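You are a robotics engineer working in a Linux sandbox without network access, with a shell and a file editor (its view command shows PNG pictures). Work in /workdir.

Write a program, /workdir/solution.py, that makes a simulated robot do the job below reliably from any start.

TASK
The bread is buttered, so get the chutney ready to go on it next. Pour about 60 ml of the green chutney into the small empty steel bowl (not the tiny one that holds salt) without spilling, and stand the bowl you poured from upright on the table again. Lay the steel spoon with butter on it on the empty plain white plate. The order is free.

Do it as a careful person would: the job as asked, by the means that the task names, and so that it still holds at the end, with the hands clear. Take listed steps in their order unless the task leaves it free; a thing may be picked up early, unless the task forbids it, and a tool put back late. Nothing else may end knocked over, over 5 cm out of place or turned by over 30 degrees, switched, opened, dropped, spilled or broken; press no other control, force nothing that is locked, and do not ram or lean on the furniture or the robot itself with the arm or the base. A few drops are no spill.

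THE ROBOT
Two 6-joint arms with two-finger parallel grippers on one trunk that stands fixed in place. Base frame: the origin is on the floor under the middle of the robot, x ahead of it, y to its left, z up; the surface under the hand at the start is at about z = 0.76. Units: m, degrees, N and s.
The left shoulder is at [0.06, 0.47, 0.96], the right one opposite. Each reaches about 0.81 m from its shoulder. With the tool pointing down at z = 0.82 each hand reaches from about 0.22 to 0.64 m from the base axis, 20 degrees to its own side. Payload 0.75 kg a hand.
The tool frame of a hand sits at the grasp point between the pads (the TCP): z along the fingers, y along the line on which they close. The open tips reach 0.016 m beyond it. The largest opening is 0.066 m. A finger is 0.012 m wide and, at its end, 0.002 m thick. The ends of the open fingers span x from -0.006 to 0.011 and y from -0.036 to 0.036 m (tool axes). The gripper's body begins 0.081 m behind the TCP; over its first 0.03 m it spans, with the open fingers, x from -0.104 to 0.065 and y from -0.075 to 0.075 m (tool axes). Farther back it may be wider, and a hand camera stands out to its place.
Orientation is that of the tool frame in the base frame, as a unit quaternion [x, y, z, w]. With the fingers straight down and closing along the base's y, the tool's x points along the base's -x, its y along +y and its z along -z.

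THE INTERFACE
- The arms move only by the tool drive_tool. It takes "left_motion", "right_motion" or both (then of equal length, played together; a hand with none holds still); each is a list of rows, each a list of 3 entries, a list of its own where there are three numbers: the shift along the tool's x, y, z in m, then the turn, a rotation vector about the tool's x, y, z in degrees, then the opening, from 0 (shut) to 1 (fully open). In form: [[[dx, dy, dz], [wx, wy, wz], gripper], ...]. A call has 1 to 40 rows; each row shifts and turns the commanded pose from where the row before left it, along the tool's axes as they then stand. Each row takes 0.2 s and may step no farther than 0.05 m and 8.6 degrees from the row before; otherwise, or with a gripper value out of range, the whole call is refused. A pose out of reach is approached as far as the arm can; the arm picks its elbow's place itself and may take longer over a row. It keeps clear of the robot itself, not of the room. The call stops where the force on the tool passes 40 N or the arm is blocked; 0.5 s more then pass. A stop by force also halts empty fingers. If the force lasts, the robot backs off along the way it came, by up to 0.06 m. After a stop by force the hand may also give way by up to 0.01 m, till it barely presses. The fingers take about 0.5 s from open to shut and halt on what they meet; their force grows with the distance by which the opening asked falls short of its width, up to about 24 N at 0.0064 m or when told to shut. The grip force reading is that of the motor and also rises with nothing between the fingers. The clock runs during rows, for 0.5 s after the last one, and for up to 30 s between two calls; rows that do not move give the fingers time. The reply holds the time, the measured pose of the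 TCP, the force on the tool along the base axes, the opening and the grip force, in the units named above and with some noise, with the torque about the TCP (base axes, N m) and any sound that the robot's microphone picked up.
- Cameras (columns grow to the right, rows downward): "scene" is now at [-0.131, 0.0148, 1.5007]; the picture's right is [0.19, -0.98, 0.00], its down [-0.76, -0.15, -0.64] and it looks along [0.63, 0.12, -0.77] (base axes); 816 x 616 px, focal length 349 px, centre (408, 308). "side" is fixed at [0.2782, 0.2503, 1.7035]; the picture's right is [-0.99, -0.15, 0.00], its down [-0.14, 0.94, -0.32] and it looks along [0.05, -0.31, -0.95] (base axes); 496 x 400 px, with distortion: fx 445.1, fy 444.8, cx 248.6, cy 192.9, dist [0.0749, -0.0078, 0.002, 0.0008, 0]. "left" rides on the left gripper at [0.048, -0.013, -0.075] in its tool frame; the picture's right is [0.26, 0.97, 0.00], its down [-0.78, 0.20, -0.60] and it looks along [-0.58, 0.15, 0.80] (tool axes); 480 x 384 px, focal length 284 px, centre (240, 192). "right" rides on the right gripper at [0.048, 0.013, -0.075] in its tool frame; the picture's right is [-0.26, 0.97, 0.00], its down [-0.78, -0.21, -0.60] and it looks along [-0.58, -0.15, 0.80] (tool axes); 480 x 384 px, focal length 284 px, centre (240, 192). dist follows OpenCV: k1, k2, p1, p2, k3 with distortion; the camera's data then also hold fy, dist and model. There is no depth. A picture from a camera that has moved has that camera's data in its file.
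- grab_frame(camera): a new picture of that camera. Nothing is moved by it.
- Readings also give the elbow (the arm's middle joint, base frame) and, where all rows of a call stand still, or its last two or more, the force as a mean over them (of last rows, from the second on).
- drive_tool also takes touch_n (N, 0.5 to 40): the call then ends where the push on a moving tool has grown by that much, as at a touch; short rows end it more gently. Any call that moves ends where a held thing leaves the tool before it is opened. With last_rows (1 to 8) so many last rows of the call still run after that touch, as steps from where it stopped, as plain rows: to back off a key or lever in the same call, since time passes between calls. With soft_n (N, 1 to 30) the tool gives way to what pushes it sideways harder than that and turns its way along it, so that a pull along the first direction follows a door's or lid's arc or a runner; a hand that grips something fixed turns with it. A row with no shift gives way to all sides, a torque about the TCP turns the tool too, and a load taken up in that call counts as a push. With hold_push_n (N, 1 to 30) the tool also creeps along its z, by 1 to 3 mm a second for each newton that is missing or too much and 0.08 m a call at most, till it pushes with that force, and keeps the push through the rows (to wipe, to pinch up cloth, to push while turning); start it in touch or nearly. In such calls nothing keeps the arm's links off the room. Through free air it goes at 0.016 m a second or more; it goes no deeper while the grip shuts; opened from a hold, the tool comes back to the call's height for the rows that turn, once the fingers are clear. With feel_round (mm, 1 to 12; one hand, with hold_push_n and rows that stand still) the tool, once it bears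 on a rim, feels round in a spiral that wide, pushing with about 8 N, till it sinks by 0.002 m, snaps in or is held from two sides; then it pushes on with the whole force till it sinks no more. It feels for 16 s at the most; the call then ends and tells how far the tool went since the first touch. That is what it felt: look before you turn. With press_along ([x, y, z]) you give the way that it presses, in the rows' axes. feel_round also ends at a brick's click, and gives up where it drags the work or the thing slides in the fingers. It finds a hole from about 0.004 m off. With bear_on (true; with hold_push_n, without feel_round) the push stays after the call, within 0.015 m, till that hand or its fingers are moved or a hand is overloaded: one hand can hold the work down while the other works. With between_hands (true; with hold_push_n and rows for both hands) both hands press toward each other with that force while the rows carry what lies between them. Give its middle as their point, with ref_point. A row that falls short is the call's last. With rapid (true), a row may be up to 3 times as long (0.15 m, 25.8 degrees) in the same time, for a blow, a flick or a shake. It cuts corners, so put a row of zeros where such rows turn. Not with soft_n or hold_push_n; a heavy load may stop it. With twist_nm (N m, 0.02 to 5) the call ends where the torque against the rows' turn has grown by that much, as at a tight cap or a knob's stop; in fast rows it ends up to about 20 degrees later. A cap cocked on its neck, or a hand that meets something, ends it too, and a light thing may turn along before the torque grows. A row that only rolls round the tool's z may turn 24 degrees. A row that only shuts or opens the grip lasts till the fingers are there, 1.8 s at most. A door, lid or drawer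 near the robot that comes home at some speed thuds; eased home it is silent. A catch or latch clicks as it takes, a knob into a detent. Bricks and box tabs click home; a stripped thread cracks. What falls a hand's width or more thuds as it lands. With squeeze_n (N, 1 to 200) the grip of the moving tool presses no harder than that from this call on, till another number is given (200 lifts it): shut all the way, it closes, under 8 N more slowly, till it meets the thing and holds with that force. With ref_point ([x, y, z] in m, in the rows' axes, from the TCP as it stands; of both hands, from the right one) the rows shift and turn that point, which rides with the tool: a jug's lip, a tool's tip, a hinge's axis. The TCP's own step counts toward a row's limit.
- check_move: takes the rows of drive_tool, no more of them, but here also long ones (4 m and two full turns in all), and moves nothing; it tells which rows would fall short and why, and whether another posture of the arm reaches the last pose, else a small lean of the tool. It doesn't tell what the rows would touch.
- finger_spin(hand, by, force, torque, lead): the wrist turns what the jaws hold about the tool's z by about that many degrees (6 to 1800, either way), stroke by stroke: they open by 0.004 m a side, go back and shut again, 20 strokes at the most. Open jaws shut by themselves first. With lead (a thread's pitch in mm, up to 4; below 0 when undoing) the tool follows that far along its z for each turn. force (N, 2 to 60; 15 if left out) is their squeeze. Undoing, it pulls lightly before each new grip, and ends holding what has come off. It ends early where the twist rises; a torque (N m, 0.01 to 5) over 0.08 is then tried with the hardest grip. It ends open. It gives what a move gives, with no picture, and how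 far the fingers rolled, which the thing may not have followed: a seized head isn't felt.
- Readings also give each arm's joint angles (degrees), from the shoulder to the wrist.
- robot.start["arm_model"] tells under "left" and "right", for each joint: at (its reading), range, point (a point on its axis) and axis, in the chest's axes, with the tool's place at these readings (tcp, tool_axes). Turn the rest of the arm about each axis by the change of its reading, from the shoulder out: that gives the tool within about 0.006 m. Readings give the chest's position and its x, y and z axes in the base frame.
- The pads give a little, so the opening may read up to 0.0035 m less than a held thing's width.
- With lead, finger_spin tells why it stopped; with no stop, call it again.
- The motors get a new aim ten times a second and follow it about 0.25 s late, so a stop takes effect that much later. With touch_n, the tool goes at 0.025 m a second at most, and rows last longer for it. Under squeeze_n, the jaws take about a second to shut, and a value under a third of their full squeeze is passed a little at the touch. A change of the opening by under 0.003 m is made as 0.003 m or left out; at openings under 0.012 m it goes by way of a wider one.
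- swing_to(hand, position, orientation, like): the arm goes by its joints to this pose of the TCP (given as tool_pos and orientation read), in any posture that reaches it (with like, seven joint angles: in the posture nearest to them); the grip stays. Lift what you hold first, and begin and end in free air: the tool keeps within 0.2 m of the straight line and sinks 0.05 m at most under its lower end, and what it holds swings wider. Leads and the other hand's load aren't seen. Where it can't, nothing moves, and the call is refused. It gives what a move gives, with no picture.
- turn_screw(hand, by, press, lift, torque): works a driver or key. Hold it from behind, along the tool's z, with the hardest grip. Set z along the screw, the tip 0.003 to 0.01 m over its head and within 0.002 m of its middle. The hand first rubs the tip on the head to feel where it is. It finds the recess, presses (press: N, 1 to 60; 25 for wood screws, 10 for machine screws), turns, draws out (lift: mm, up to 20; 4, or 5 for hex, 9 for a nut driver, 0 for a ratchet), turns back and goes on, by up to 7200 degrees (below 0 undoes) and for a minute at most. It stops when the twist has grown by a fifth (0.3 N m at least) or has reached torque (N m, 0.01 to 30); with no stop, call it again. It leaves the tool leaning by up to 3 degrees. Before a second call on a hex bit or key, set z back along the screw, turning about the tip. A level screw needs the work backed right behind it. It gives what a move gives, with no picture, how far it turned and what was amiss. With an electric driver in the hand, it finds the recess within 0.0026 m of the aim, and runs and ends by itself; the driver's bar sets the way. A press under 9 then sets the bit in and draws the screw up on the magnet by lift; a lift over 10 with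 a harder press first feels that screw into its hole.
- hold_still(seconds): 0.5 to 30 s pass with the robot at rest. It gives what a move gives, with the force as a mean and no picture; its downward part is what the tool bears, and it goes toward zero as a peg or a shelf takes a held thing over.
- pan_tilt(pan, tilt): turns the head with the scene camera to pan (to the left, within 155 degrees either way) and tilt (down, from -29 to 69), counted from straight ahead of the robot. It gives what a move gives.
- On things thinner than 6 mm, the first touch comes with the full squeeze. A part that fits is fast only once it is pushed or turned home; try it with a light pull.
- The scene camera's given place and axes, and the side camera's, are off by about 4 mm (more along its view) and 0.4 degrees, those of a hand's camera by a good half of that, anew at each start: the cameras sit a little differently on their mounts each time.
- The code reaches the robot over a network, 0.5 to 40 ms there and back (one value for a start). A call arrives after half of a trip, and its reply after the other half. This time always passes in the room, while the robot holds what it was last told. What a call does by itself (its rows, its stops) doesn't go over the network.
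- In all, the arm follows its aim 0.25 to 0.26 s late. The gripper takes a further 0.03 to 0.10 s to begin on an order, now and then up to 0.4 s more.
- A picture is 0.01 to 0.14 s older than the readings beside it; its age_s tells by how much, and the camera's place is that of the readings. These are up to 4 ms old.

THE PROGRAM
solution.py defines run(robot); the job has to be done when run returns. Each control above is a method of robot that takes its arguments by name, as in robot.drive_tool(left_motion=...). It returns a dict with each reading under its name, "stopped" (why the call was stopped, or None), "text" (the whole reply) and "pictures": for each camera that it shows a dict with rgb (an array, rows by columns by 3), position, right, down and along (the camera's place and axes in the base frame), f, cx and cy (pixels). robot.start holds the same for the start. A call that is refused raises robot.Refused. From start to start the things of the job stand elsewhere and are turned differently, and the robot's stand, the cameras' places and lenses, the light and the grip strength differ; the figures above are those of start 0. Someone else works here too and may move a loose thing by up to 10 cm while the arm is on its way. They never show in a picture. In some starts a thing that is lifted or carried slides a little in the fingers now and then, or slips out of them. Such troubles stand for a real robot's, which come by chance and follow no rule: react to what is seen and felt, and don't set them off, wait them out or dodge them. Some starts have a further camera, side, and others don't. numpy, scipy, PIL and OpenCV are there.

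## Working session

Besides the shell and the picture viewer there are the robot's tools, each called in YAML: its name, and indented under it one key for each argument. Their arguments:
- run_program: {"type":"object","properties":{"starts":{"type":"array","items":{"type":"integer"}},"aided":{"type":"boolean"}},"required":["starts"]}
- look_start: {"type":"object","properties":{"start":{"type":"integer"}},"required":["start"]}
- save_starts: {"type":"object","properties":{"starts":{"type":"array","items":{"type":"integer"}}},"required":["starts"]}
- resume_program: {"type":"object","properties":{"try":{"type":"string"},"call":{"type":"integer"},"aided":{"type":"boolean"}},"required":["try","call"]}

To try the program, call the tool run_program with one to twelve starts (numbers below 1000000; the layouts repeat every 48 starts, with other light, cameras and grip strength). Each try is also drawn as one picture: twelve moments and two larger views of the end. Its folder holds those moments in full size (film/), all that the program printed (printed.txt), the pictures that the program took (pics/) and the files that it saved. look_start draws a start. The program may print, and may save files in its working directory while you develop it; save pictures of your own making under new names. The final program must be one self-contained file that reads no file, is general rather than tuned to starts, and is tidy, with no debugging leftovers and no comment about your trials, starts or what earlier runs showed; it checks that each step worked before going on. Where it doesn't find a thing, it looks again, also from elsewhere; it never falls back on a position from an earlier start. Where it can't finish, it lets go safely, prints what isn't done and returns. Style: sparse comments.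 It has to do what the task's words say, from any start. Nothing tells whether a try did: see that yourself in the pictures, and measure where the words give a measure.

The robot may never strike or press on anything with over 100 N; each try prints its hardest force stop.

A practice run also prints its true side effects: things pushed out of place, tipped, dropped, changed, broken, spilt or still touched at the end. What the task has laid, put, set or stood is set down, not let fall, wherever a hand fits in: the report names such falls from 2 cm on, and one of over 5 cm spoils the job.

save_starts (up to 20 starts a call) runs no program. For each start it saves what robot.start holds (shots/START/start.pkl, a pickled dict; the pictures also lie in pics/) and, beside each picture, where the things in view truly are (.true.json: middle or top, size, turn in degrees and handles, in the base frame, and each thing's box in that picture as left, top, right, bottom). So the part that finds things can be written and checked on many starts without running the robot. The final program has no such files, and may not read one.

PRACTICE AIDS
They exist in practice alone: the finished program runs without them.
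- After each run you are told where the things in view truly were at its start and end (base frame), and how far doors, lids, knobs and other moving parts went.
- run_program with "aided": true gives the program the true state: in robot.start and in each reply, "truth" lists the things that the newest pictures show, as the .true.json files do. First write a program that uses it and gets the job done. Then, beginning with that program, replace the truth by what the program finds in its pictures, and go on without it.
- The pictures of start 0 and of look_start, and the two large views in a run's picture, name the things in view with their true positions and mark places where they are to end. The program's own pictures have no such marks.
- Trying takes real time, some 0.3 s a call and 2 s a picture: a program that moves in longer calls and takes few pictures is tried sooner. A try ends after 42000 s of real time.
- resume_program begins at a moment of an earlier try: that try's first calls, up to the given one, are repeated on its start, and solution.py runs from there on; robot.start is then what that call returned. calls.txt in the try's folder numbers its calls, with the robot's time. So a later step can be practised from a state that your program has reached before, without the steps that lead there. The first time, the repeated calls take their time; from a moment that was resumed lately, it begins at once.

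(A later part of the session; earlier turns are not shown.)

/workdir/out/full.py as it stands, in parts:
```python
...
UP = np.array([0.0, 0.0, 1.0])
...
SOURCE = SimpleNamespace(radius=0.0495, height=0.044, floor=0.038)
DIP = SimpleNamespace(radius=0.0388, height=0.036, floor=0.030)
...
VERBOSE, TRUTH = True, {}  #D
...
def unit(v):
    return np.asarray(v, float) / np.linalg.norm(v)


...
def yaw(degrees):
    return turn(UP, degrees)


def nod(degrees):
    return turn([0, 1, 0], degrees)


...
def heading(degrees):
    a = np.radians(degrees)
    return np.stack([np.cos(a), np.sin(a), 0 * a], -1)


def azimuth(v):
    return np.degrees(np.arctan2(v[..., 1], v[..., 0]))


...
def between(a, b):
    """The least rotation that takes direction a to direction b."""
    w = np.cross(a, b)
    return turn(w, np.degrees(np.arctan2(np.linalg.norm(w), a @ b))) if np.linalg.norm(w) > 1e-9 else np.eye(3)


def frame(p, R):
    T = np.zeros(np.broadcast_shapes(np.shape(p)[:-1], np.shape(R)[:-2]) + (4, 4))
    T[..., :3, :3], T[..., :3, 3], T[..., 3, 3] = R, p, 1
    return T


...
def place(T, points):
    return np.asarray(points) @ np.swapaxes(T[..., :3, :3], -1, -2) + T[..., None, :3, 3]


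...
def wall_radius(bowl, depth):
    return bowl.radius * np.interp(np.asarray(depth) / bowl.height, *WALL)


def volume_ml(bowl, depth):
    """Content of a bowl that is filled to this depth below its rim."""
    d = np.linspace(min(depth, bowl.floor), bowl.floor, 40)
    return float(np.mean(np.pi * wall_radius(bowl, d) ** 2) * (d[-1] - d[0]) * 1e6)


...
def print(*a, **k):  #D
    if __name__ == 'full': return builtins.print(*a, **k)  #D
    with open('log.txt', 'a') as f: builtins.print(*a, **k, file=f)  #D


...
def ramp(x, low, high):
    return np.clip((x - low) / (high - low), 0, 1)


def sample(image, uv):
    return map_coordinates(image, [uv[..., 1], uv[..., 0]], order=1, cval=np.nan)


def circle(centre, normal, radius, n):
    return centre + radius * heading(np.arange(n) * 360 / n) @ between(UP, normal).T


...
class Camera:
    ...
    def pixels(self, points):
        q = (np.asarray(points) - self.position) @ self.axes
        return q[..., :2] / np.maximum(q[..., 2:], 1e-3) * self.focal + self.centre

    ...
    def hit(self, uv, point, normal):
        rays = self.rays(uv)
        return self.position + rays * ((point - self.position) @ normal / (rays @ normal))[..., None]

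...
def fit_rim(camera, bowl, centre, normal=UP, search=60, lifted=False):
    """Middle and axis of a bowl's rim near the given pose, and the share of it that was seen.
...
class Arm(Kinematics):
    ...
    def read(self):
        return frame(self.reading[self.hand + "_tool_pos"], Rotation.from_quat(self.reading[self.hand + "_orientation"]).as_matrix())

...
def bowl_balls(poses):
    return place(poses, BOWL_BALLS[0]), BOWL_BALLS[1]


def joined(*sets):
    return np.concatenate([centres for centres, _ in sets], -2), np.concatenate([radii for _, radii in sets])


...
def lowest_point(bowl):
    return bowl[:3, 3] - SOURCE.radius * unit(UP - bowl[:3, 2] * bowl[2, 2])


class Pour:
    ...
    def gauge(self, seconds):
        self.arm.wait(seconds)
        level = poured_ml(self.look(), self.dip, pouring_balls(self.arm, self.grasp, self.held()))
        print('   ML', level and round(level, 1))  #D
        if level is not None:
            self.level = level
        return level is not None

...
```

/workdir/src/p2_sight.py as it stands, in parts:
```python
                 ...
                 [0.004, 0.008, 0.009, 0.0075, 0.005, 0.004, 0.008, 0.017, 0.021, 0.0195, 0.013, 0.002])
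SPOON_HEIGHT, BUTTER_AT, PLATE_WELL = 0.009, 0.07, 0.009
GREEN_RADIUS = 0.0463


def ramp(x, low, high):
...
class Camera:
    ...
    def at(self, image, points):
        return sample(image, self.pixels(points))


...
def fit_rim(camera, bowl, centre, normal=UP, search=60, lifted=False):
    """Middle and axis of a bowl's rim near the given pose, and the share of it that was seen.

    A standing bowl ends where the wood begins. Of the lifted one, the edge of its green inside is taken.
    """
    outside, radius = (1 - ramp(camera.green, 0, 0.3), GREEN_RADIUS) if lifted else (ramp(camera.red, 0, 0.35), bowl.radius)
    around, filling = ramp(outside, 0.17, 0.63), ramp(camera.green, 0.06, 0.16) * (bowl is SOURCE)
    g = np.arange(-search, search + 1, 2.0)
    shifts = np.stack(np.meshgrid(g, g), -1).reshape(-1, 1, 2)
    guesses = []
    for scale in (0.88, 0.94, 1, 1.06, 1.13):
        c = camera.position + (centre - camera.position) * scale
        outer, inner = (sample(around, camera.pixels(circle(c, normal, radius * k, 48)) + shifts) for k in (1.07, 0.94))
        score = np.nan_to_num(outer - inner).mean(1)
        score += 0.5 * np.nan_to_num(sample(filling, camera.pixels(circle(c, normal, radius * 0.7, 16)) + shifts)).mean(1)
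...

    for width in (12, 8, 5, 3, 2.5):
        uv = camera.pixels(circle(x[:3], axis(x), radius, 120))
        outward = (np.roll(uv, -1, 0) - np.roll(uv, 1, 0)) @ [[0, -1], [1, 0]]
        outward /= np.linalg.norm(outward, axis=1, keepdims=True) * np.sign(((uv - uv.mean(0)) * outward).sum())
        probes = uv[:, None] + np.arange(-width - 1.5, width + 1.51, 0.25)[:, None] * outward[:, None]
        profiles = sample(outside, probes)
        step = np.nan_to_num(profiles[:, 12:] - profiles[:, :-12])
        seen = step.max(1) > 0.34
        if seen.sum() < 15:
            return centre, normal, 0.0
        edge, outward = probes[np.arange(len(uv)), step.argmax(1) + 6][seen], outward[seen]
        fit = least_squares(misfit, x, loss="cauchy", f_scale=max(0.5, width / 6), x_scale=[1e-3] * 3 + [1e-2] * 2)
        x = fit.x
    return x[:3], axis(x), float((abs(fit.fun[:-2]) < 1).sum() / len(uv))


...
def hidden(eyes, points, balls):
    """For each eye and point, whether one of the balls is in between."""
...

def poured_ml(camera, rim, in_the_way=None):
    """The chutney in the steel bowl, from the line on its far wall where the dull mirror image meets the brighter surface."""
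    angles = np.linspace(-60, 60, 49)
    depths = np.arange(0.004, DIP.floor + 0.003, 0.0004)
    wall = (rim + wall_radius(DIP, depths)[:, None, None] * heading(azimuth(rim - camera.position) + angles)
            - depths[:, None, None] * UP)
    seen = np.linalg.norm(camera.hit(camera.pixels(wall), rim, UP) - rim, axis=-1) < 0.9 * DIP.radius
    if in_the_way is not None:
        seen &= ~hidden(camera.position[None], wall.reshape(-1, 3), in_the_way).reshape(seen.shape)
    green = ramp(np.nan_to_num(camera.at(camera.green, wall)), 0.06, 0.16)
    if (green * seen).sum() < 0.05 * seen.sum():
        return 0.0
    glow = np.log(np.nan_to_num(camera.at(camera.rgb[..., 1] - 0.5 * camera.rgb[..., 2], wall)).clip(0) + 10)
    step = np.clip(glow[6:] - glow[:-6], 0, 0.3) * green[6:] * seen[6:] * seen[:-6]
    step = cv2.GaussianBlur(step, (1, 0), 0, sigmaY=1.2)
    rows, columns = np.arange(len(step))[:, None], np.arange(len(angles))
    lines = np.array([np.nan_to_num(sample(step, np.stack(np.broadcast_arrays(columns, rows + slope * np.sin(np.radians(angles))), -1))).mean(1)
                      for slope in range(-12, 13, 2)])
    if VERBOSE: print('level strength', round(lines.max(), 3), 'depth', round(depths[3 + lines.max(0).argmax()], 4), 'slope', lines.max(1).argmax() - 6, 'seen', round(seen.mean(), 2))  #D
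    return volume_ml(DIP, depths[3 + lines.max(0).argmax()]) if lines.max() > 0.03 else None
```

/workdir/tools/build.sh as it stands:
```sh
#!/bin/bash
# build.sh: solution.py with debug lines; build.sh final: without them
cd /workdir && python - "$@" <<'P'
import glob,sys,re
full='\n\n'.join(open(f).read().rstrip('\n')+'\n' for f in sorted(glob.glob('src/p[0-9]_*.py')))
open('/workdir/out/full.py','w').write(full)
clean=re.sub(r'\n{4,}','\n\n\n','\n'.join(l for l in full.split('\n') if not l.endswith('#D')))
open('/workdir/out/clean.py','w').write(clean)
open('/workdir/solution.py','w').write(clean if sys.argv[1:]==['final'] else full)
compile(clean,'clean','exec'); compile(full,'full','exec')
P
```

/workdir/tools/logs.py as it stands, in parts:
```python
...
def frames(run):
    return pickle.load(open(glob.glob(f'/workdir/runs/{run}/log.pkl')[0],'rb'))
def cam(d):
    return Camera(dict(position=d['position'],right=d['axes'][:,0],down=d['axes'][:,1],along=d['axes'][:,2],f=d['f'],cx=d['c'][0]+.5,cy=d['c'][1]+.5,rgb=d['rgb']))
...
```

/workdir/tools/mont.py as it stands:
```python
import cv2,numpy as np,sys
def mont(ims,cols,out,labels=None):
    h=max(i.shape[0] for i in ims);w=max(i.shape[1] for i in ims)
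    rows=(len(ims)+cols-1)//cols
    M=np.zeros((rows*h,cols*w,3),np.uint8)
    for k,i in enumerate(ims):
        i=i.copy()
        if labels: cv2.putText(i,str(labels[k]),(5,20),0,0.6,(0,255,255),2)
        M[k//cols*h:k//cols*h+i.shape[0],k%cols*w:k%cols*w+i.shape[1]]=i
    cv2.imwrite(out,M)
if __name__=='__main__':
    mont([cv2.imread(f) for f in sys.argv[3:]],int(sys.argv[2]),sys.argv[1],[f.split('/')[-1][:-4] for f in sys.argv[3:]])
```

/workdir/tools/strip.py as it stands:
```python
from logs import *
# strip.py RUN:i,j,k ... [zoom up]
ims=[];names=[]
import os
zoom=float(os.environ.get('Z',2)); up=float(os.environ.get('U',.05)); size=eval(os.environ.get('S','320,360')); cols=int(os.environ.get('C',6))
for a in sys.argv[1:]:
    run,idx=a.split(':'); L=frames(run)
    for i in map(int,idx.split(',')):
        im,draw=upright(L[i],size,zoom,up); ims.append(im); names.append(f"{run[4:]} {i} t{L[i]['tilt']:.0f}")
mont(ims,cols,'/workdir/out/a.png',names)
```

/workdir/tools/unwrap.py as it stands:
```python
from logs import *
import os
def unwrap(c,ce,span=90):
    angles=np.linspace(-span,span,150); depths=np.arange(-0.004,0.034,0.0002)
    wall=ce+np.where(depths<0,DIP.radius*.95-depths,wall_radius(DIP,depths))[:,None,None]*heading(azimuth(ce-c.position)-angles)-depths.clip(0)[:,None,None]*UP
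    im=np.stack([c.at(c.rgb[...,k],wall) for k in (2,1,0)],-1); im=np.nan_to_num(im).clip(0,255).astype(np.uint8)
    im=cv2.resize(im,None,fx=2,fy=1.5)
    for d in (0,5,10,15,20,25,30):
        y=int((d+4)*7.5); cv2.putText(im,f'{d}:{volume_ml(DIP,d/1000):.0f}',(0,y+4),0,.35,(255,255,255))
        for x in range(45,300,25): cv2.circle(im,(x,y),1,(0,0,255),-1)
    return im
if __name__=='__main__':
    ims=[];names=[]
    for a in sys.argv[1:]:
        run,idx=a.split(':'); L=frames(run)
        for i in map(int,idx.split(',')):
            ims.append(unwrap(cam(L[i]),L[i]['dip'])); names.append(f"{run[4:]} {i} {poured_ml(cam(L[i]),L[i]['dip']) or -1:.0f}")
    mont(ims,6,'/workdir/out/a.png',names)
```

View /workdir/out/a.png

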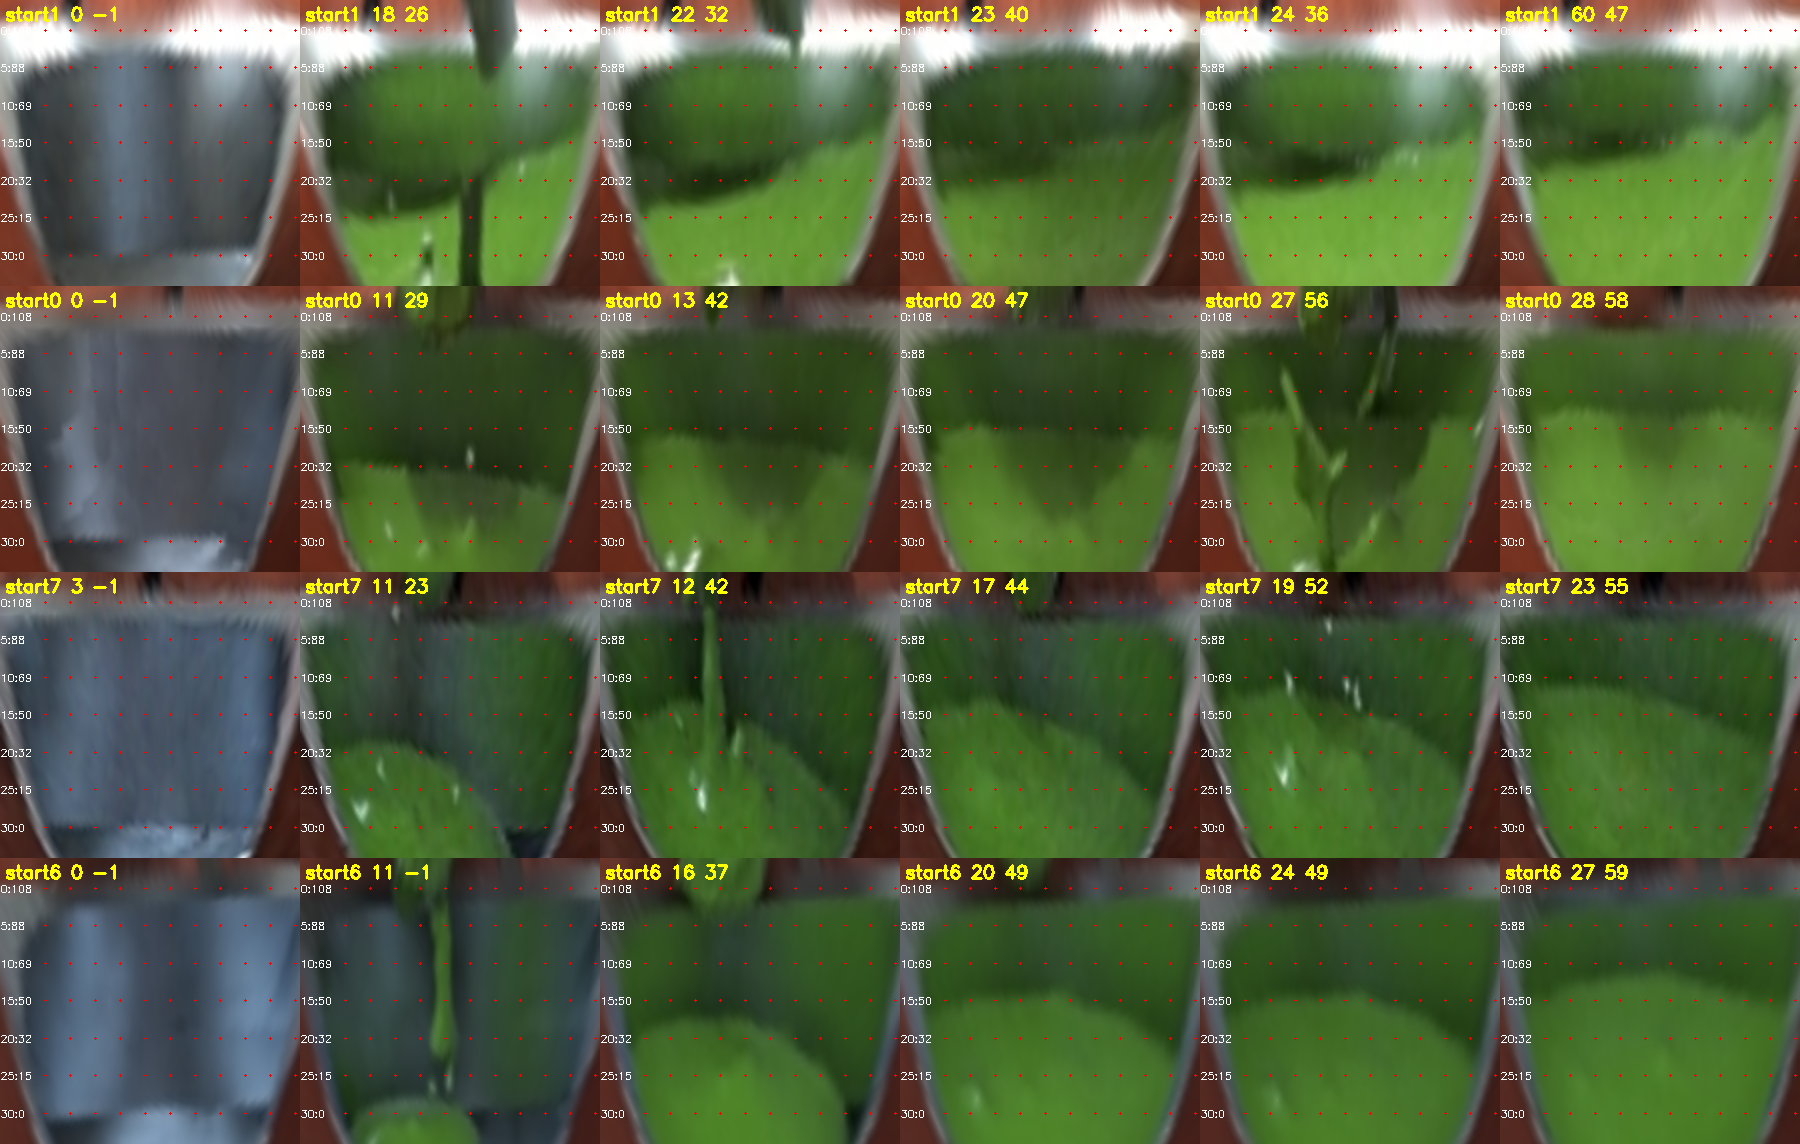

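```bash
cd /workdir
cat > tools/t_bias.py <<'E'
from logs import *
def refine(camera, outside, lin, radius, centre, normal, firm=0.1, half=6):
    x=np.r_[centre,0,0]; across=between(UP,normal)[:,:2]
    axis=lambda x: unit(normal+across@x[3:])
    def misfit(x):
        spokes=camera.hit(edge,x[:3],axis(x))-x[:3]
        on=x[:3]+radius*spokes/np.linalg.norm(spokes,axis=1,keepdims=True)
        return np.r_[((camera.pixels(on)-edge)*outward).sum(1),x[3:]/firm]
    for width in (3,2.5,2.5):
        uv=camera.pixels(circle(x[:3],axis(x),radius,120))
        outward=(np.roll(uv,-1,0)-np.roll(uv,1,0))@[[0,-1],[1,0]]
        outward/=np.linalg.norm(outward,axis=1,keepdims=True)*np.sign(((uv-uv.mean(0))*outward).sum())
        probes=uv[:,None]+np.arange(-width-1.5,width+1.51,.25)[:,None]*outward[:,None]
        p=sample(outside,probes); step=np.nan_to_num(p[:,12:]-p[:,:-12]); seen=step.max(1)>.34
        p=sample(lin,probes); st=np.nan_to_num(p[:,6+half:p.shape[1]-6+half]-p[:,6-half:p.shape[1]-6-half])
        edge,outward=probes[np.arange(120),st.argmax(1)+6][seen],outward[seen]
        fit=least_squares(misfit,x,loss='cauchy',f_scale=.5,x_scale=[1e-3]*3+[1e-2]*2); x=fit.x
    return x[:3],axis(x),(abs(fit.fun[:-2])<1).sum()/120
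cases=[('017_start6',1),('017_start6',2),('017_start7',1),('020_start7',1),('020_start7',2),('020_start7',5),('020_start7',6),('020_start0',1),('020_start0',2),('020_start0',3),('020_start1',1),('020_start1',2),('020_start1',3)]
if __name__=='__main__':
  for run,i in cases:
    d=frames(run)[i]; c=cam(d); H=d['held']
    r,g,b=np.moveaxis(cv2.GaussianBlur(c.rgb,(0,0),.5),-1,0)
    tt=d['truth']['steel bowl of green chutney']; td=np.array(d['truth']['small steel dip bowl']['centre'])+0.018*UP
    ce,n,sh=fit_rim(c,SOURCE,H[:3,3],H[:3,2],50,True); D,dn,ds=fit_rim(c,DIP,d['dip'],search=8)
    tn=(yaw(azimuth(n))@nod(tt['tilt']))[:,2]
    true=lowest_point(frame(tt['centre']+.022*tn,between(UP,tn)))-td
    v=unit(ce-c.position); og=1-ramp(c.green,0,.3); orr=ramp(c.red,0,.35)
    lip=lambda ce,n: lowest_point(frame(ce,between(UP,n)))
    out=[f'{run} {i} err {1e3*(lip(ce,n)-D-true)@v:5.1f} ({sh:.2f},{ds:.2f}) D-logged {1e3*(D-d["dip"])@v:5.1f} | held']
    for lin in (np.maximum(r,b)-g, -(g-np.maximum(r,b)).clip(0), b-g):
        c2,n2,s2=refine(c,og,lin,full.GREEN_RADIUS,ce,n,half=3); out.append(f'{1e3*(lip(c2,n2)-lip(ce,n))@v:5.1f}({s2:.2f})')
    out.append('| dip')
    for lin in (r-g,(r-g).clip(0),r-b):
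        c2,n2,s2=refine(c,orr,lin,DIP.radius,D,dn,half=3); out.append(f'{1e3*(c2-D)@v:5.1f}({s2:.2f})')
    print(*out)
E
cd tools && python t_bias.py
```

```text
017_start6 1 err  -0.0 (0.87,0.97) D-logged   1.6 | held   2.2(0.84)   2.2(0.87)   5.1(0.86) | dip   1.5(0.96)   1.3(0.97)   0.8(0.91)
017_start6 2 err  -2.5 (0.87,0.96) D-logged   3.5 | held   1.5(0.82)   1.8(0.86)   5.4(0.86) | dip   0.1(0.97)   0.2(0.97)  -0.3(0.97)
017_start7 1 err   1.3 (0.55,0.93) D-logged   0.2 | held  -8.1(0.46)   2.6(0.57)   4.1(0.58) | dip  -0.1(0.88)   0.1(0.89)  -0.6(0.88)
020_start7 1 err  -0.8 (0.87,0.88) D-logged   2.8 | held  -1.0(0.87)   1.6(0.88)   4.6(0.88) | dip   1.1(0.88)   0.3(0.92)   1.2(0.84)
020_start7 2 err  20.9 (0.87,0.72) D-logged -19.5 | held -11.0(0.62)   1.5(0.89)   4.9(0.89) | dip  -3.8(0.69)  -5.6(0.67)  -2.9(0.68)
020_start7 5 err   6.9 (0.90,0.97) D-logged   0.7 | held  -3.1(0.78)  -2.0(0.94)   2.1(0.94) | dip   1.7(0.90)   1.6(0.92)   1.7(0.88)
020_start7 6 err   5.5 (0.89,0.98) D-logged   0.8 | held -13.9(0.80)  -1.2(0.93)   2.5(0.89) | dip   1.8(0.85)   1.8(0.88)   2.0(0.81)
020_start0 1 err   9.9 (0.92,0.89) D-logged  -1.7 | held -12.3(0.78)  -0.8(0.90)   0.7(0.93) | dip   1.9(0.87)   2.3(0.87)   1.4(0.82)
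020_start0 2 err   9.1 (0.89,0.85) D-logged  -0.5 | held -21.0(0.75)  -1.7(0.90)   1.1(0.90) | dip   2.2(0.94)   2.1(0.94)   1.2(0.82)
020_start0 3 err   8.1 (0.87,0.93) D-logged  -0.5 | held -20.4(0.69)  -1.0(0.88)   1.3(0.88) | dip   1.9(0.93)   2.0(0.93)   1.0(0.81)
020_start1 1 err  13.2 (0.88,0.97) D-logged   1.2 | held -14.5(0.84)  -2.5(0.90)  -2.3(0.88) | dip   1.8(0.96)   1.9(0.94)   0.7(0.94)
020_start1 2 err  11.8 (0.85,0.96) D-logged   2.0 | held -13.9(0.68)  -3.5(0.85)  -1.1(0.88) | dip   1.3(0.97)   1.3(0.97)   0.8(0.99)
020_start1 3 err  10.8 (0.87,0.92) D-logged   2.3 | held -12.8(0.79)  -2.6(0.84)  -1.7(0.87) | dip   1.3(0.97)   1.4(0.98)   0.6(0.99)
```

```bash
cd /workdir && grep -v "^round\|^spoon score" runs/020_start7/log.txt | sed -n '24,78p' | cut -c1-190
```

```text
   t 59.2 left 26 miss [-3.9 -5.3  2. ] q [-32.  41.  78. -92.  63.  14.] lead [ 0.5  0.4  0.2 -0.3 -0.5  0.6] F 20 w 0.0661
   t 60.6 left 4 miss [-6.7 -7.9  5.5] q [-33.  44.  79. -95.  63.  21.] lead [ 0.6  0.9  0.2  0.1 -0.1  0.3] F 6 w 0.0661
bowl left 0.0388 [ 0.5934 -0.1275  0.8165] [-0.0483  0.0852  0.9952] 0.97 expected [ 0.558 -0.134  0.796]
bowl left 0.0388 [ 0.5933 -0.1272  0.8168] [-0.047   0.0813  0.9956] 0.97 expected [ 0.558 -0.134  0.796]
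a bowl is not where it was
   resync [-0.3  0.   0.   0.3  0.  -0.1]
   t 67.2 left 28 miss [ 0.1  1.1 -0.9] q [  1. -25. 112.  -1.  90.   1.] lead [-0.5 -0.6 -0.1  1.3  0.4 -1.2] F 14 w 0.0661
   true steel bowl of green chutney [0.472, -0.294, 0.782] tilt 0 yaw -70.0 [-6. -2. 22.]
   true small steel dip bowl [0.565, -0.132, 0.778] tilt 0 yaw 75.0 [-7. -4. 18.]
chutney plan right -2.2 dir 135 [-0.  -0.5 -0.5 -1.1 13. ]
   t 78.0 left 31 miss [ -4.2   3.9 -10.1] q [ -33.   35.   88. -119.   31. -100.] lead [ 0.1  1.  -1.2 -0.4 -0.7 -0.5] F 18 w 0.0661
   t 79.1 left 3 miss [-0.2 -1.5  1. ] q [ -34.   40.   87. -126.   34.  -91.] lead [ 0.1  0.8 -0.9 -0.6  0.1  0.5] F 18 w 0.0661
bowl left 0.0388 [ 0.5875 -0.1228  0.8065] [-0.034   0.0427  0.9985] 0.87 expected [ 0.558 -0.136  0.796]
   t 80.4 left 3 miss [-7.8 -6.8 -2.6] q [ -31.   42.   85. -124.   37.  -91.] lead [ 0.5  0.8 -1.1  0.1 -0.  -0.2] F 19 w 0.0661
bowl left 0.0388 [ 0.5849 -0.1178  0.7995] [-0.0021  0.0061  1.    ] 0.9 expected [ 0.558 -0.136  0.796]
   t 86.3 right 26 miss [1.1 4.  4. ] q [   9.   16.  108.   22.   58. -139.] lead [ 0.   0.8 -0.5 -0.  -0.4 -0.2] F 15 w 0.036
bowl right 0.0495 [ 0.4709 -0.2936  0.8004] [-0.033   0.024   0.9992] 0.77 expected [ 0.466 -0.296  0.804]
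   true steel bowl of green chutney [0.472, -0.294, 0.782] tilt 0 yaw -70.0 [-3.6  2.2 -3.5]
   t 88.2 right 6 miss [ 0.8 -1.2  0.2] q [  12.   21.  109.   21.   51. -138.] lead [ 0.2  0.7  0.5 -0.6 -0.7  0.5] F 7 w 0.036
bowl right 0.0495 [ 0.4686 -0.2913  0.8009] [-0.0035 -0.0038  1.    ] 0.78 expected [ 0.4684 -0.2918  0.8005]
   true steel bowl of green chutney [0.472, -0.294, 0.782] tilt 0 yaw -70.0 [-3.6  2.5 -3.4]
   t 89.9 right 5 miss [2.1 1.3 0.9] q [  14.   25.  110.   23.   45. -140.] lead [-0.   0.5  1.   0.4 -0.9 -0.7] F 8 w 0.036
   t 90.7 right 1 miss [-0.9  2.5 -1. ] q [  14.   25.  111.   24.   44. -141.] lead [-0.  -1.2  0.9 -0.1 -0.6  0. ] F 13 w 0.036
   t 91.4 right 1 miss [-0.9 -0.6 -0.3] q [  13.   25.  111.   24.   45. -140.] lead [ 0.1 -1.3 -0.4 -0.6  0.1  0.8] F 11 w 0.036
   t 93.7 right 4 miss [-1.5 -1.9 -4.1] q [  13.   22.  110.   22.   48. -138.] lead [ 0.1 -2.  -0.2 -0.3 -0.4  0.2] F 13 w 0.0034
LOOK 0 tilt 0.0 dip 0.91 [-0.2 -0.2 -0.5] model 
   t 97.4 right 15 miss [ 0.8 -1.3 -4. ] q [  21.   32.   83.   18.   62. -124.] lead [ 0.2  0.1 -0.2  0.  -0.  -0.2] F 22 w 0.0034
   t 100.3 right 12 miss [0.1 2.6 0.3] q [  31.   36.   73.  -10.   58. -103.] lead [ 0.1  0.  -0.1 -0.4 -0.4  0.6] F 24 w 0.0034
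LOOK 1 tilt 25 dip 0.88 [-0.2 -2.4 -2. ] true tilt 26 lip [-2. 22. 62.] model [-0. 11. 63.]
   held 0.87 off [-4.8 14.4 -3.2] angle 1.8 tilt 25.7
   t 102.0 right 5 miss [-1.3 -0.8 -0.2] q [ 35.  41.  65. -19.  63. -96.] lead [ 0.2  0.   0.  -0.7 -0.9  0.4] F 25 w 0.0034
LOOK 2 tilt 33 dip 0.72 [ 2.1 17.3 11.5] true tilt 33 lip [-3.  2. 50.] model [-5.  1. 51.]
   t 105.9 right 16 miss [-2.4 -0.1 -2.4] q [  22.   34.   78.   17.   67. -121.] lead [-0.1 -2.4  0.7  0.4 -0.2 -0.3] F 19 w 0.0034
   t 109.9 right 17 miss [2.  0.6 4.2] q [  13.   23.  110.   23.   47. -139.] lead [-0.   0.5  0.9  0.  -1.1 -0.1] F 4 w 0.0034
   t 110.7 right 1 miss [ 0.1 -2.  -1.7] q [  13.   23.  111.   23.   46. -139.] lead [ 0.3  0.4  0.6 -0.4 -0.6  0.2] F 2 w 0.0034
   t 117.3 right 9 miss [-0.2  0.5  1.7] q [  12.   16.  108.   19.   55. -135.] lead [-0.2 -1.6  0.  -0.1 -0.3  0. ] F 11 w 0.0335
the empty bowl is not where it was
   t 124.3 left 32 miss [0.3 1.4 1.4] q [  1. -25. 112.  -1.  90.   1.] lead [-0.5 -0.4 -0.   1.3  0.2 -1. ] F 14 w 0.0661
   t 129.8 right 25 miss [ 0.8 -0.4  1.5] q [ -1. -25. 112.   1.  89.  -1.] lead [ 0.4 -0.8  0.6 -0.7  0.2  0.8] F 14 w 0.0661
   true steel bowl of green chutney [0.47, -0.295, 0.782] tilt 0 yaw -67.0 [-6. -3. 22.]
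   true small steel dip bowl [0.565, -0.132, 0.778] tilt 0 yaw 75.0 [-9. -4. 18.]
chutney plan right -2.2 dir 150 [-0.2 -0.7 -0.5 -0.8 13. ]
   t 139.8 left 26 miss [-1.4 -3.4  1.1] q [-33.  40.  68. -67.  62.  17.] lead [ 0.5  0.9 -1.3 -0.1 -0.2 -0.2] F 22 w 0.0661
   t 141.2 left 4 miss [-7.2 -6.4 -1.9] q [-34.  44.  70. -69.  61.  23.] lead [ 0.5  0.7  0.  -0.1 -0.1  0. ] F 6 w 0.0661
bowl left 0.0388 [ 0.5832 -0.1344  0.8158] [-0.0283  0.0905  0.9955] 0.98 expected [ 0.556 -0.136  0.796]
   t 142.7 left 4 miss [ 1.3 -1.8  1.6] q [-30.  46.  67. -73.  64.  28.] lead [ 0.5  0.5 -0.5 -0.4  0.3  0.4] F 24 w 0.0661
bowl left 0.0388 [ 0.5824 -0.1226  0.8022] [-0.0083  0.0057  0.9999] 0.97 expected [ 0.556 -0.136  0.796]
   t 148.6 right 26 miss [-3.6  1.  -0.3] q [   9.   16.  108.   21.   58. -139.] lead [ 0.1  0.8 -0.7 -0.1 -0.4 -0.3] F 15 w 0.036
bowl right 0.0495 [ 0.469  -0.2948  0.8006] [-0.0345  0.0219  0.9992] 0.8 expected [ 0.464 -0.298  0.804]
   true steel bowl of green chutney [0.47, -0.295, 0.782] tilt 0 yaw -67.0 [-3.4  1.8 -3.5]
   t 150.3 right 5 miss [-1.3 -0.5  0.5] q [  12.   20.  110.   21.   50. -139.] lead [ 0.1  0.9  0.5 -0.  -0.7 -0.1] F 8 w 0.036
bowl right 0.0495 [ 0.467  -0.2922  0.8007] [-0.0033 -0.0013  1.    ] 0.77 expected [ 0.4666 -0.2932  0.8005]
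   true steel bowl of green chutney [0.47, -0.295, 0.782] tilt 0 yaw -67.0 [-3.2  2.7 -3.5]
   t 152.0 right 5 miss [ 0.8 -0.9 -1.5] q [  13.   25.  111.   23.   44. -140.] lead [ 0.2  0.7  0.7  0.3 -0.7 -0.3] F 8 w 0.036
   t 154.5 right 5 miss [-1.3 -0.2 -3.8] q [  14.   22.  111.   22.   48. -138.] lead [ 0.  -1.7 -0.6 -0.3  0.2  0.3] F 13 w 0.0034
```

```bash
cd /workdir && grep -v "^round\|^spoon score" runs/020_start7/log.txt | sed -n '79,88p' | cut -c1-190; cd tools; python - <<'E'
from logs import *
L=frames('020_start7')
for i in (0,1,3,4,5,23):
    t=L[i]['truth']['steel bowl of green chutney']; H=L[i]['tool']@np.linalg.inv(L[3 if i>2 else 0]['grasp'])
    print(i,t['centre'],t['tilt'],t['yaw'],'model centre',H[:3,3]-.022*H[:3,2],'width?')
E
```

```text
LOOK 3 tilt 0.0 dip 0.99 [0.2 0.1 0.3] model 
   t 158.5 right 17 miss [-0.2 -1.2 -2.4] q [  20.   38.   72.   16.   72. -137.] lead [ 0.1  0.2 -0.1  0.2 -0.4 -0.2] F 24 w 0.0041
   t 161.6 right 12 miss [-0.5  0.7 -0.5] q [  29.   38.   69.   -6.   59. -122.] lead [ 0.3  0.   0.1 -0.7 -1.   0.8] F 24 w 0.0041
LOOK 4 tilt 25 dip 0.83 [ 3.8 -5.8 -4.8] true tilt 27 lip [-2. 29. 38.] model [ 1. 11. 63.]
   held 0.97 off [-21.8 -15.4 -26.3] angle 16.9 tilt 24.6
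   resync [ 0.   0.   0.  -0.4 -0.1  0.5]
   t 164.0 right 9 miss [-0.1  0.9 -1.8] q [  32.   30.   87.  -14.   30. -121.] lead [ 0.3 -0.4  1.1 -1.3 -1.3  1.2] F 8 w 0.0041
LOOK 5 tilt 33 dip 0.97 [ 0.4 -0.4 -0.5] true tilt 34 lip [ 1.  1. 52.] model [-4. -1. 50.]
   held 0.9 off [-2.2  2.4 -0.8] angle 1.6 tilt 34.0
   t 165.5 right 4 miss [ 0.3 -0.2 -3.3] q [  33.   30.   89.  -21.   27. -114.] lead [ 0.4 -2.2  1.  -1.2 -0.8  1.2] F 22 w 0.0041
0 [0.468, -0.295, 0.8] 1 -68.0 model centre [ 0.4668 -0.2937  0.7956] width?
1 [0.59, -0.187, 0.86] 26 -68.0 model centre [ 0.5897 -0.1813  0.86  ] width?
3 [0.467, -0.294, 0.803] 2 -66.0 model centre [ 0.4654 -0.2926  0.7962] width?
4 [0.599, -0.185, 0.837] 27 -51.0 model centre [ 0.5966 -0.1714  0.859 ] width?
5 [0.61, -0.159, 0.857] 34 -52.0 model centre [ 0.5978 -0.145   0.8806] width?
23 [0.607, -0.155, 0.855] 32 -51.0 model centre [ 0.5961 -0.1419  0.8787] width?
```

```bash
cd /workdir
python - <<'E'
p='src/p2_sight.py'; s=open(p).read()
s=s.replace('''    outside, radius = (1 - ramp(camera.green, 0, 0.3), GREEN_RADIUS) if lifted else (ramp(camera.red, 0, 0.35), bowl.radius)
''','''    outside, radius = (1 - ramp(camera.green, 0, 0.3), wall_radius(bowl, 0.006)) if lifted else (ramp(camera.red, 0, 0.35), bowl.radius)
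    # Ratios of colours tell an edge from a shadow, but only their plain difference puts it in the right place.
    contrast = cv2.GaussianBlur(camera.rgb[..., 2 if lifted else 0] - camera.rgb[..., 1], (0, 0), 0.5)
''')
s=s.replace("GREEN_RADIUS = 0.0463\n","")
s=s.replace('''        seen = step.max(1) > 0.34
''','''        seen = step.max(1) > 0.34
        if width <= 3:
            profiles = sample(contrast, probes)
            step = np.nan_to_num(profiles[:, 9:-3] - profiles[:, 3:-9])
''')
a=s.index("def poured_ml(")
s=s[:a]+'''def poured_ml(camera, rim, in_the_way):
    """The chutney in the steel bowl, from the line on its wall where the dull mirror image meets the brighter surface."""
    angles = np.linspace(-75, 75, 51)
    depths = np.arange(0.003, DIP.floor + 0.004, 0.0004)
    wall = (rim + wall_radius(DIP, depths)[:, None, None] * heading(azimuth(rim - camera.position) + angles)
            - depths[:, None, None] * UP)
    seen = np.linalg.norm(camera.hit(camera.pixels(wall), rim, UP) - rim, axis=-1) < 0.9 * DIP.radius
    seen &= ~hidden(camera.position[None], wall.reshape(-1, 3), in_the_way).reshape(seen.shape)
    green = ramp(np.nan_to_num(camera.at(camera.green, wall)), 0.06, 0.16)
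    if (green * seen).sum() < 0.1 * seen.sum():
        return 0.0
    glow = np.log(np.nan_to_num(camera.at(camera.rgb[..., 1] - 0.5 * camera.rgb[..., 2], wall)).clip(0) + 10)
    step = np.clip(glow[6:] - glow[:-6], 0, 0.3) * green[6:] * seen[6:] * seen[:-6]
    step = cv2.GaussianBlur(step, (1, 0), 0, sigmaY=1.2)
    # The thick chutney lies as a heap, so its line may slope to the side and toward the camera.
    depth, aside, ahead = np.reshape(np.meshgrid(depths[3:-3], np.linspace(-0.009, 0.009, 19), np.linspace(-0.012, 0.006, 10)), (3, -1, 1))
    lines = depth + aside * np.sin(np.radians(angles)) + ahead * (np.cos(np.radians(angles)) - 0.5)
    cells = np.stack(np.broadcast_arrays(np.arange(len(angles)), (lines - depths[3]) / 0.0004), -1)
    strength = np.nan_to_num(sample(step, cells)).mean(1) * (1 - 12 * np.hypot(aside, ahead)[:, 0])
    best = strength.argmax()
    if VERBOSE: print('level strength', round(strength[best], 3), 'depth', np.round(1e3 * np.r_[depth[best], aside[best], ahead[best]], 1), 'seen', round(seen.mean(), 2))  #D
    LINE[:] = [angles, lines[best], strength[best]]  #D
    return volume_ml(DIP, depth[best, 0] - HEAP) if strength[best] > 0.035 else None


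LINE = [0, 0, 0]  #D
'''
s=s.replace("SPOON_HEIGHT, BUTTER_AT, PLATE_WELL = 0.009, 0.07, 0.009\n","SPOON_HEIGHT, BUTTER_AT, PLATE_WELL = 0.009, 0.07, 0.009\n# How much higher the chutney lies on average than along the wall.\nHEAP = 0.0006\n")
open(p,'w').write(s)
p='tools/unwrap.py'; s=open(p).read()
s=s.replace("""            ims.append(unwrap(cam(L[i]),L[i]['dip'])); names.append(f"{run[4:]} {i} {poured_ml(cam(L[i]),L[i]['dip']) or -1:.0f}")""",
"""            im=unwrap(cam(L[i]),L[i]['dip']); LINE[:]=[[],[],0]; v=gauge(L[i])
            for an,de in zip(*LINE[:2]): cv2.circle(im,(int(150-an/90*150),int((de*1e3+4)*7.5)),1,(0,255,255),-1)
            ims.append(im); names.append(f"{run[4:]} {i} {-1 if v is None else v:.0f} s{LINE[2]:.2f}")""")
s=s.replace("if __name__","""def gauge(d):
    H=d['held']; tongue=place(H,[[SOURCE.radius,y,0] for y in (-.012,0,.012)])-.004*UP
    return poured_ml(cam(d),d['dip'],joined(bowl_balls(H),(tongue,np.full(3,.008))))
if __name__""")
open(p,'w').write(s)
E
bash tools/build.sh; cd tools; sed -i 's/full.GREEN_RADIUS/.0451/' t_bias.py; python t_bias.py | cut -c1-60; python - <<'E'
from unwrap import *
for run in ('020_start0','020_start7','017_start6','017_start7','020_start1'):
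    print(run,[ (lambda v:-1 if v is None else round(v))(gauge(d)) for d in frames(run)[:110]])
E
python unwrap.py 020_start1:12,18,22,23,24,60 020_start0:10,11,13,20,27,28 020_start7:10,11,12,17,19,23 017_start6:10,11,16,20,24,27
```

```text
017_start6 1 err  -2.7 (0.86,0.96) D-logged   3.0 | held  -2
017_start6 2 err  -4.0 (0.87,0.97) D-logged   3.5 | held  -4
017_start7 1 err  -1.3 (0.58,0.86) D-logged  -0.0 | held -12
020_start7 1 err  -5.3 (0.88,0.88) D-logged   4.0 | held  -5
020_start7 2 err  -4.2 (0.89,0.90) D-logged   2.2 | held  -3
020_start7 5 err  -0.6 (0.94,0.90) D-logged   2.4 | held  -4
020_start7 6 err  -1.0 (0.90,0.85) D-logged   2.7 | held -16
020_start0 1 err   0.9 (0.93,0.87) D-logged   0.0 | held -12
020_start0 2 err  -0.5 (0.91,0.94) D-logged   1.7 | held -20
020_start0 3 err  -0.8 (0.88,0.94) D-logged   1.7 | held -21
020_start1 1 err   1.2 (0.87,0.96) D-logged   3.2 | held -11
020_start1 2 err   1.3 (0.88,0.97) D-logged   3.5 | held -12
020_start1 3 err  -0.4 (0.88,0.97) D-logged   3.7 | held -10
020_start0 [0, 0, 0, 0, 0, 0, 0, 0, 0, 0, 10, 29, 39, 42, 46, 47, 49, 49, 49, 49, 49, 49, 50, 49, 49, 49, 49, 58, 59]
020_start7 [0, 0, 0, 0, 0, 0, 0, 0, 0, 0, 0, 14, 32, 36, 37, 34, 34, 34, 36, 46, 52, 52, 52, 53]
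017_start6 [0, 0, 0, 0, 0, 0, 0, 0, 0, 0, 0, 1, 7, 23, 23, 23, 26, 39, 43, 43, 43, 43, 43, 43, 43, 50, 53, 53]
017_start7 [0, 0, 0, 0, 0, 0, 36, 18, 23, 52, 39, 49, 50, 56, 64, 64]
020_start1 [0, 0, 0, 0, 0, 0, 0, 0, 0, 0, -1, 0, 6, 15, 17, 21, 23, 23, 33, 34, 34, 36, 36, 43, 42, 42, 42, 42, 42, 43, 43, 43, 43, 43, 43, 42, 42, 42, 42, 46, 46, 46, 46, 46, 42, 42, 42, 42, 43, 42, 43, 43, 43, 42, 42, 43, 43, 43, 46, 49, 50, 50, 52, 50, 52, 49, 50, 47, 47, 49, 49, 47, 46, 50, 50, 47, 50, 50, 50, 50, 49, 50, 50, 50, 50, 50, 50, 50, 50, 49, 49, 49, 49, 49, 49, 49, 49, 49, 49, 50, 50, 50, 50, 49, 50, 49, 50, 50, 49, 49]
```

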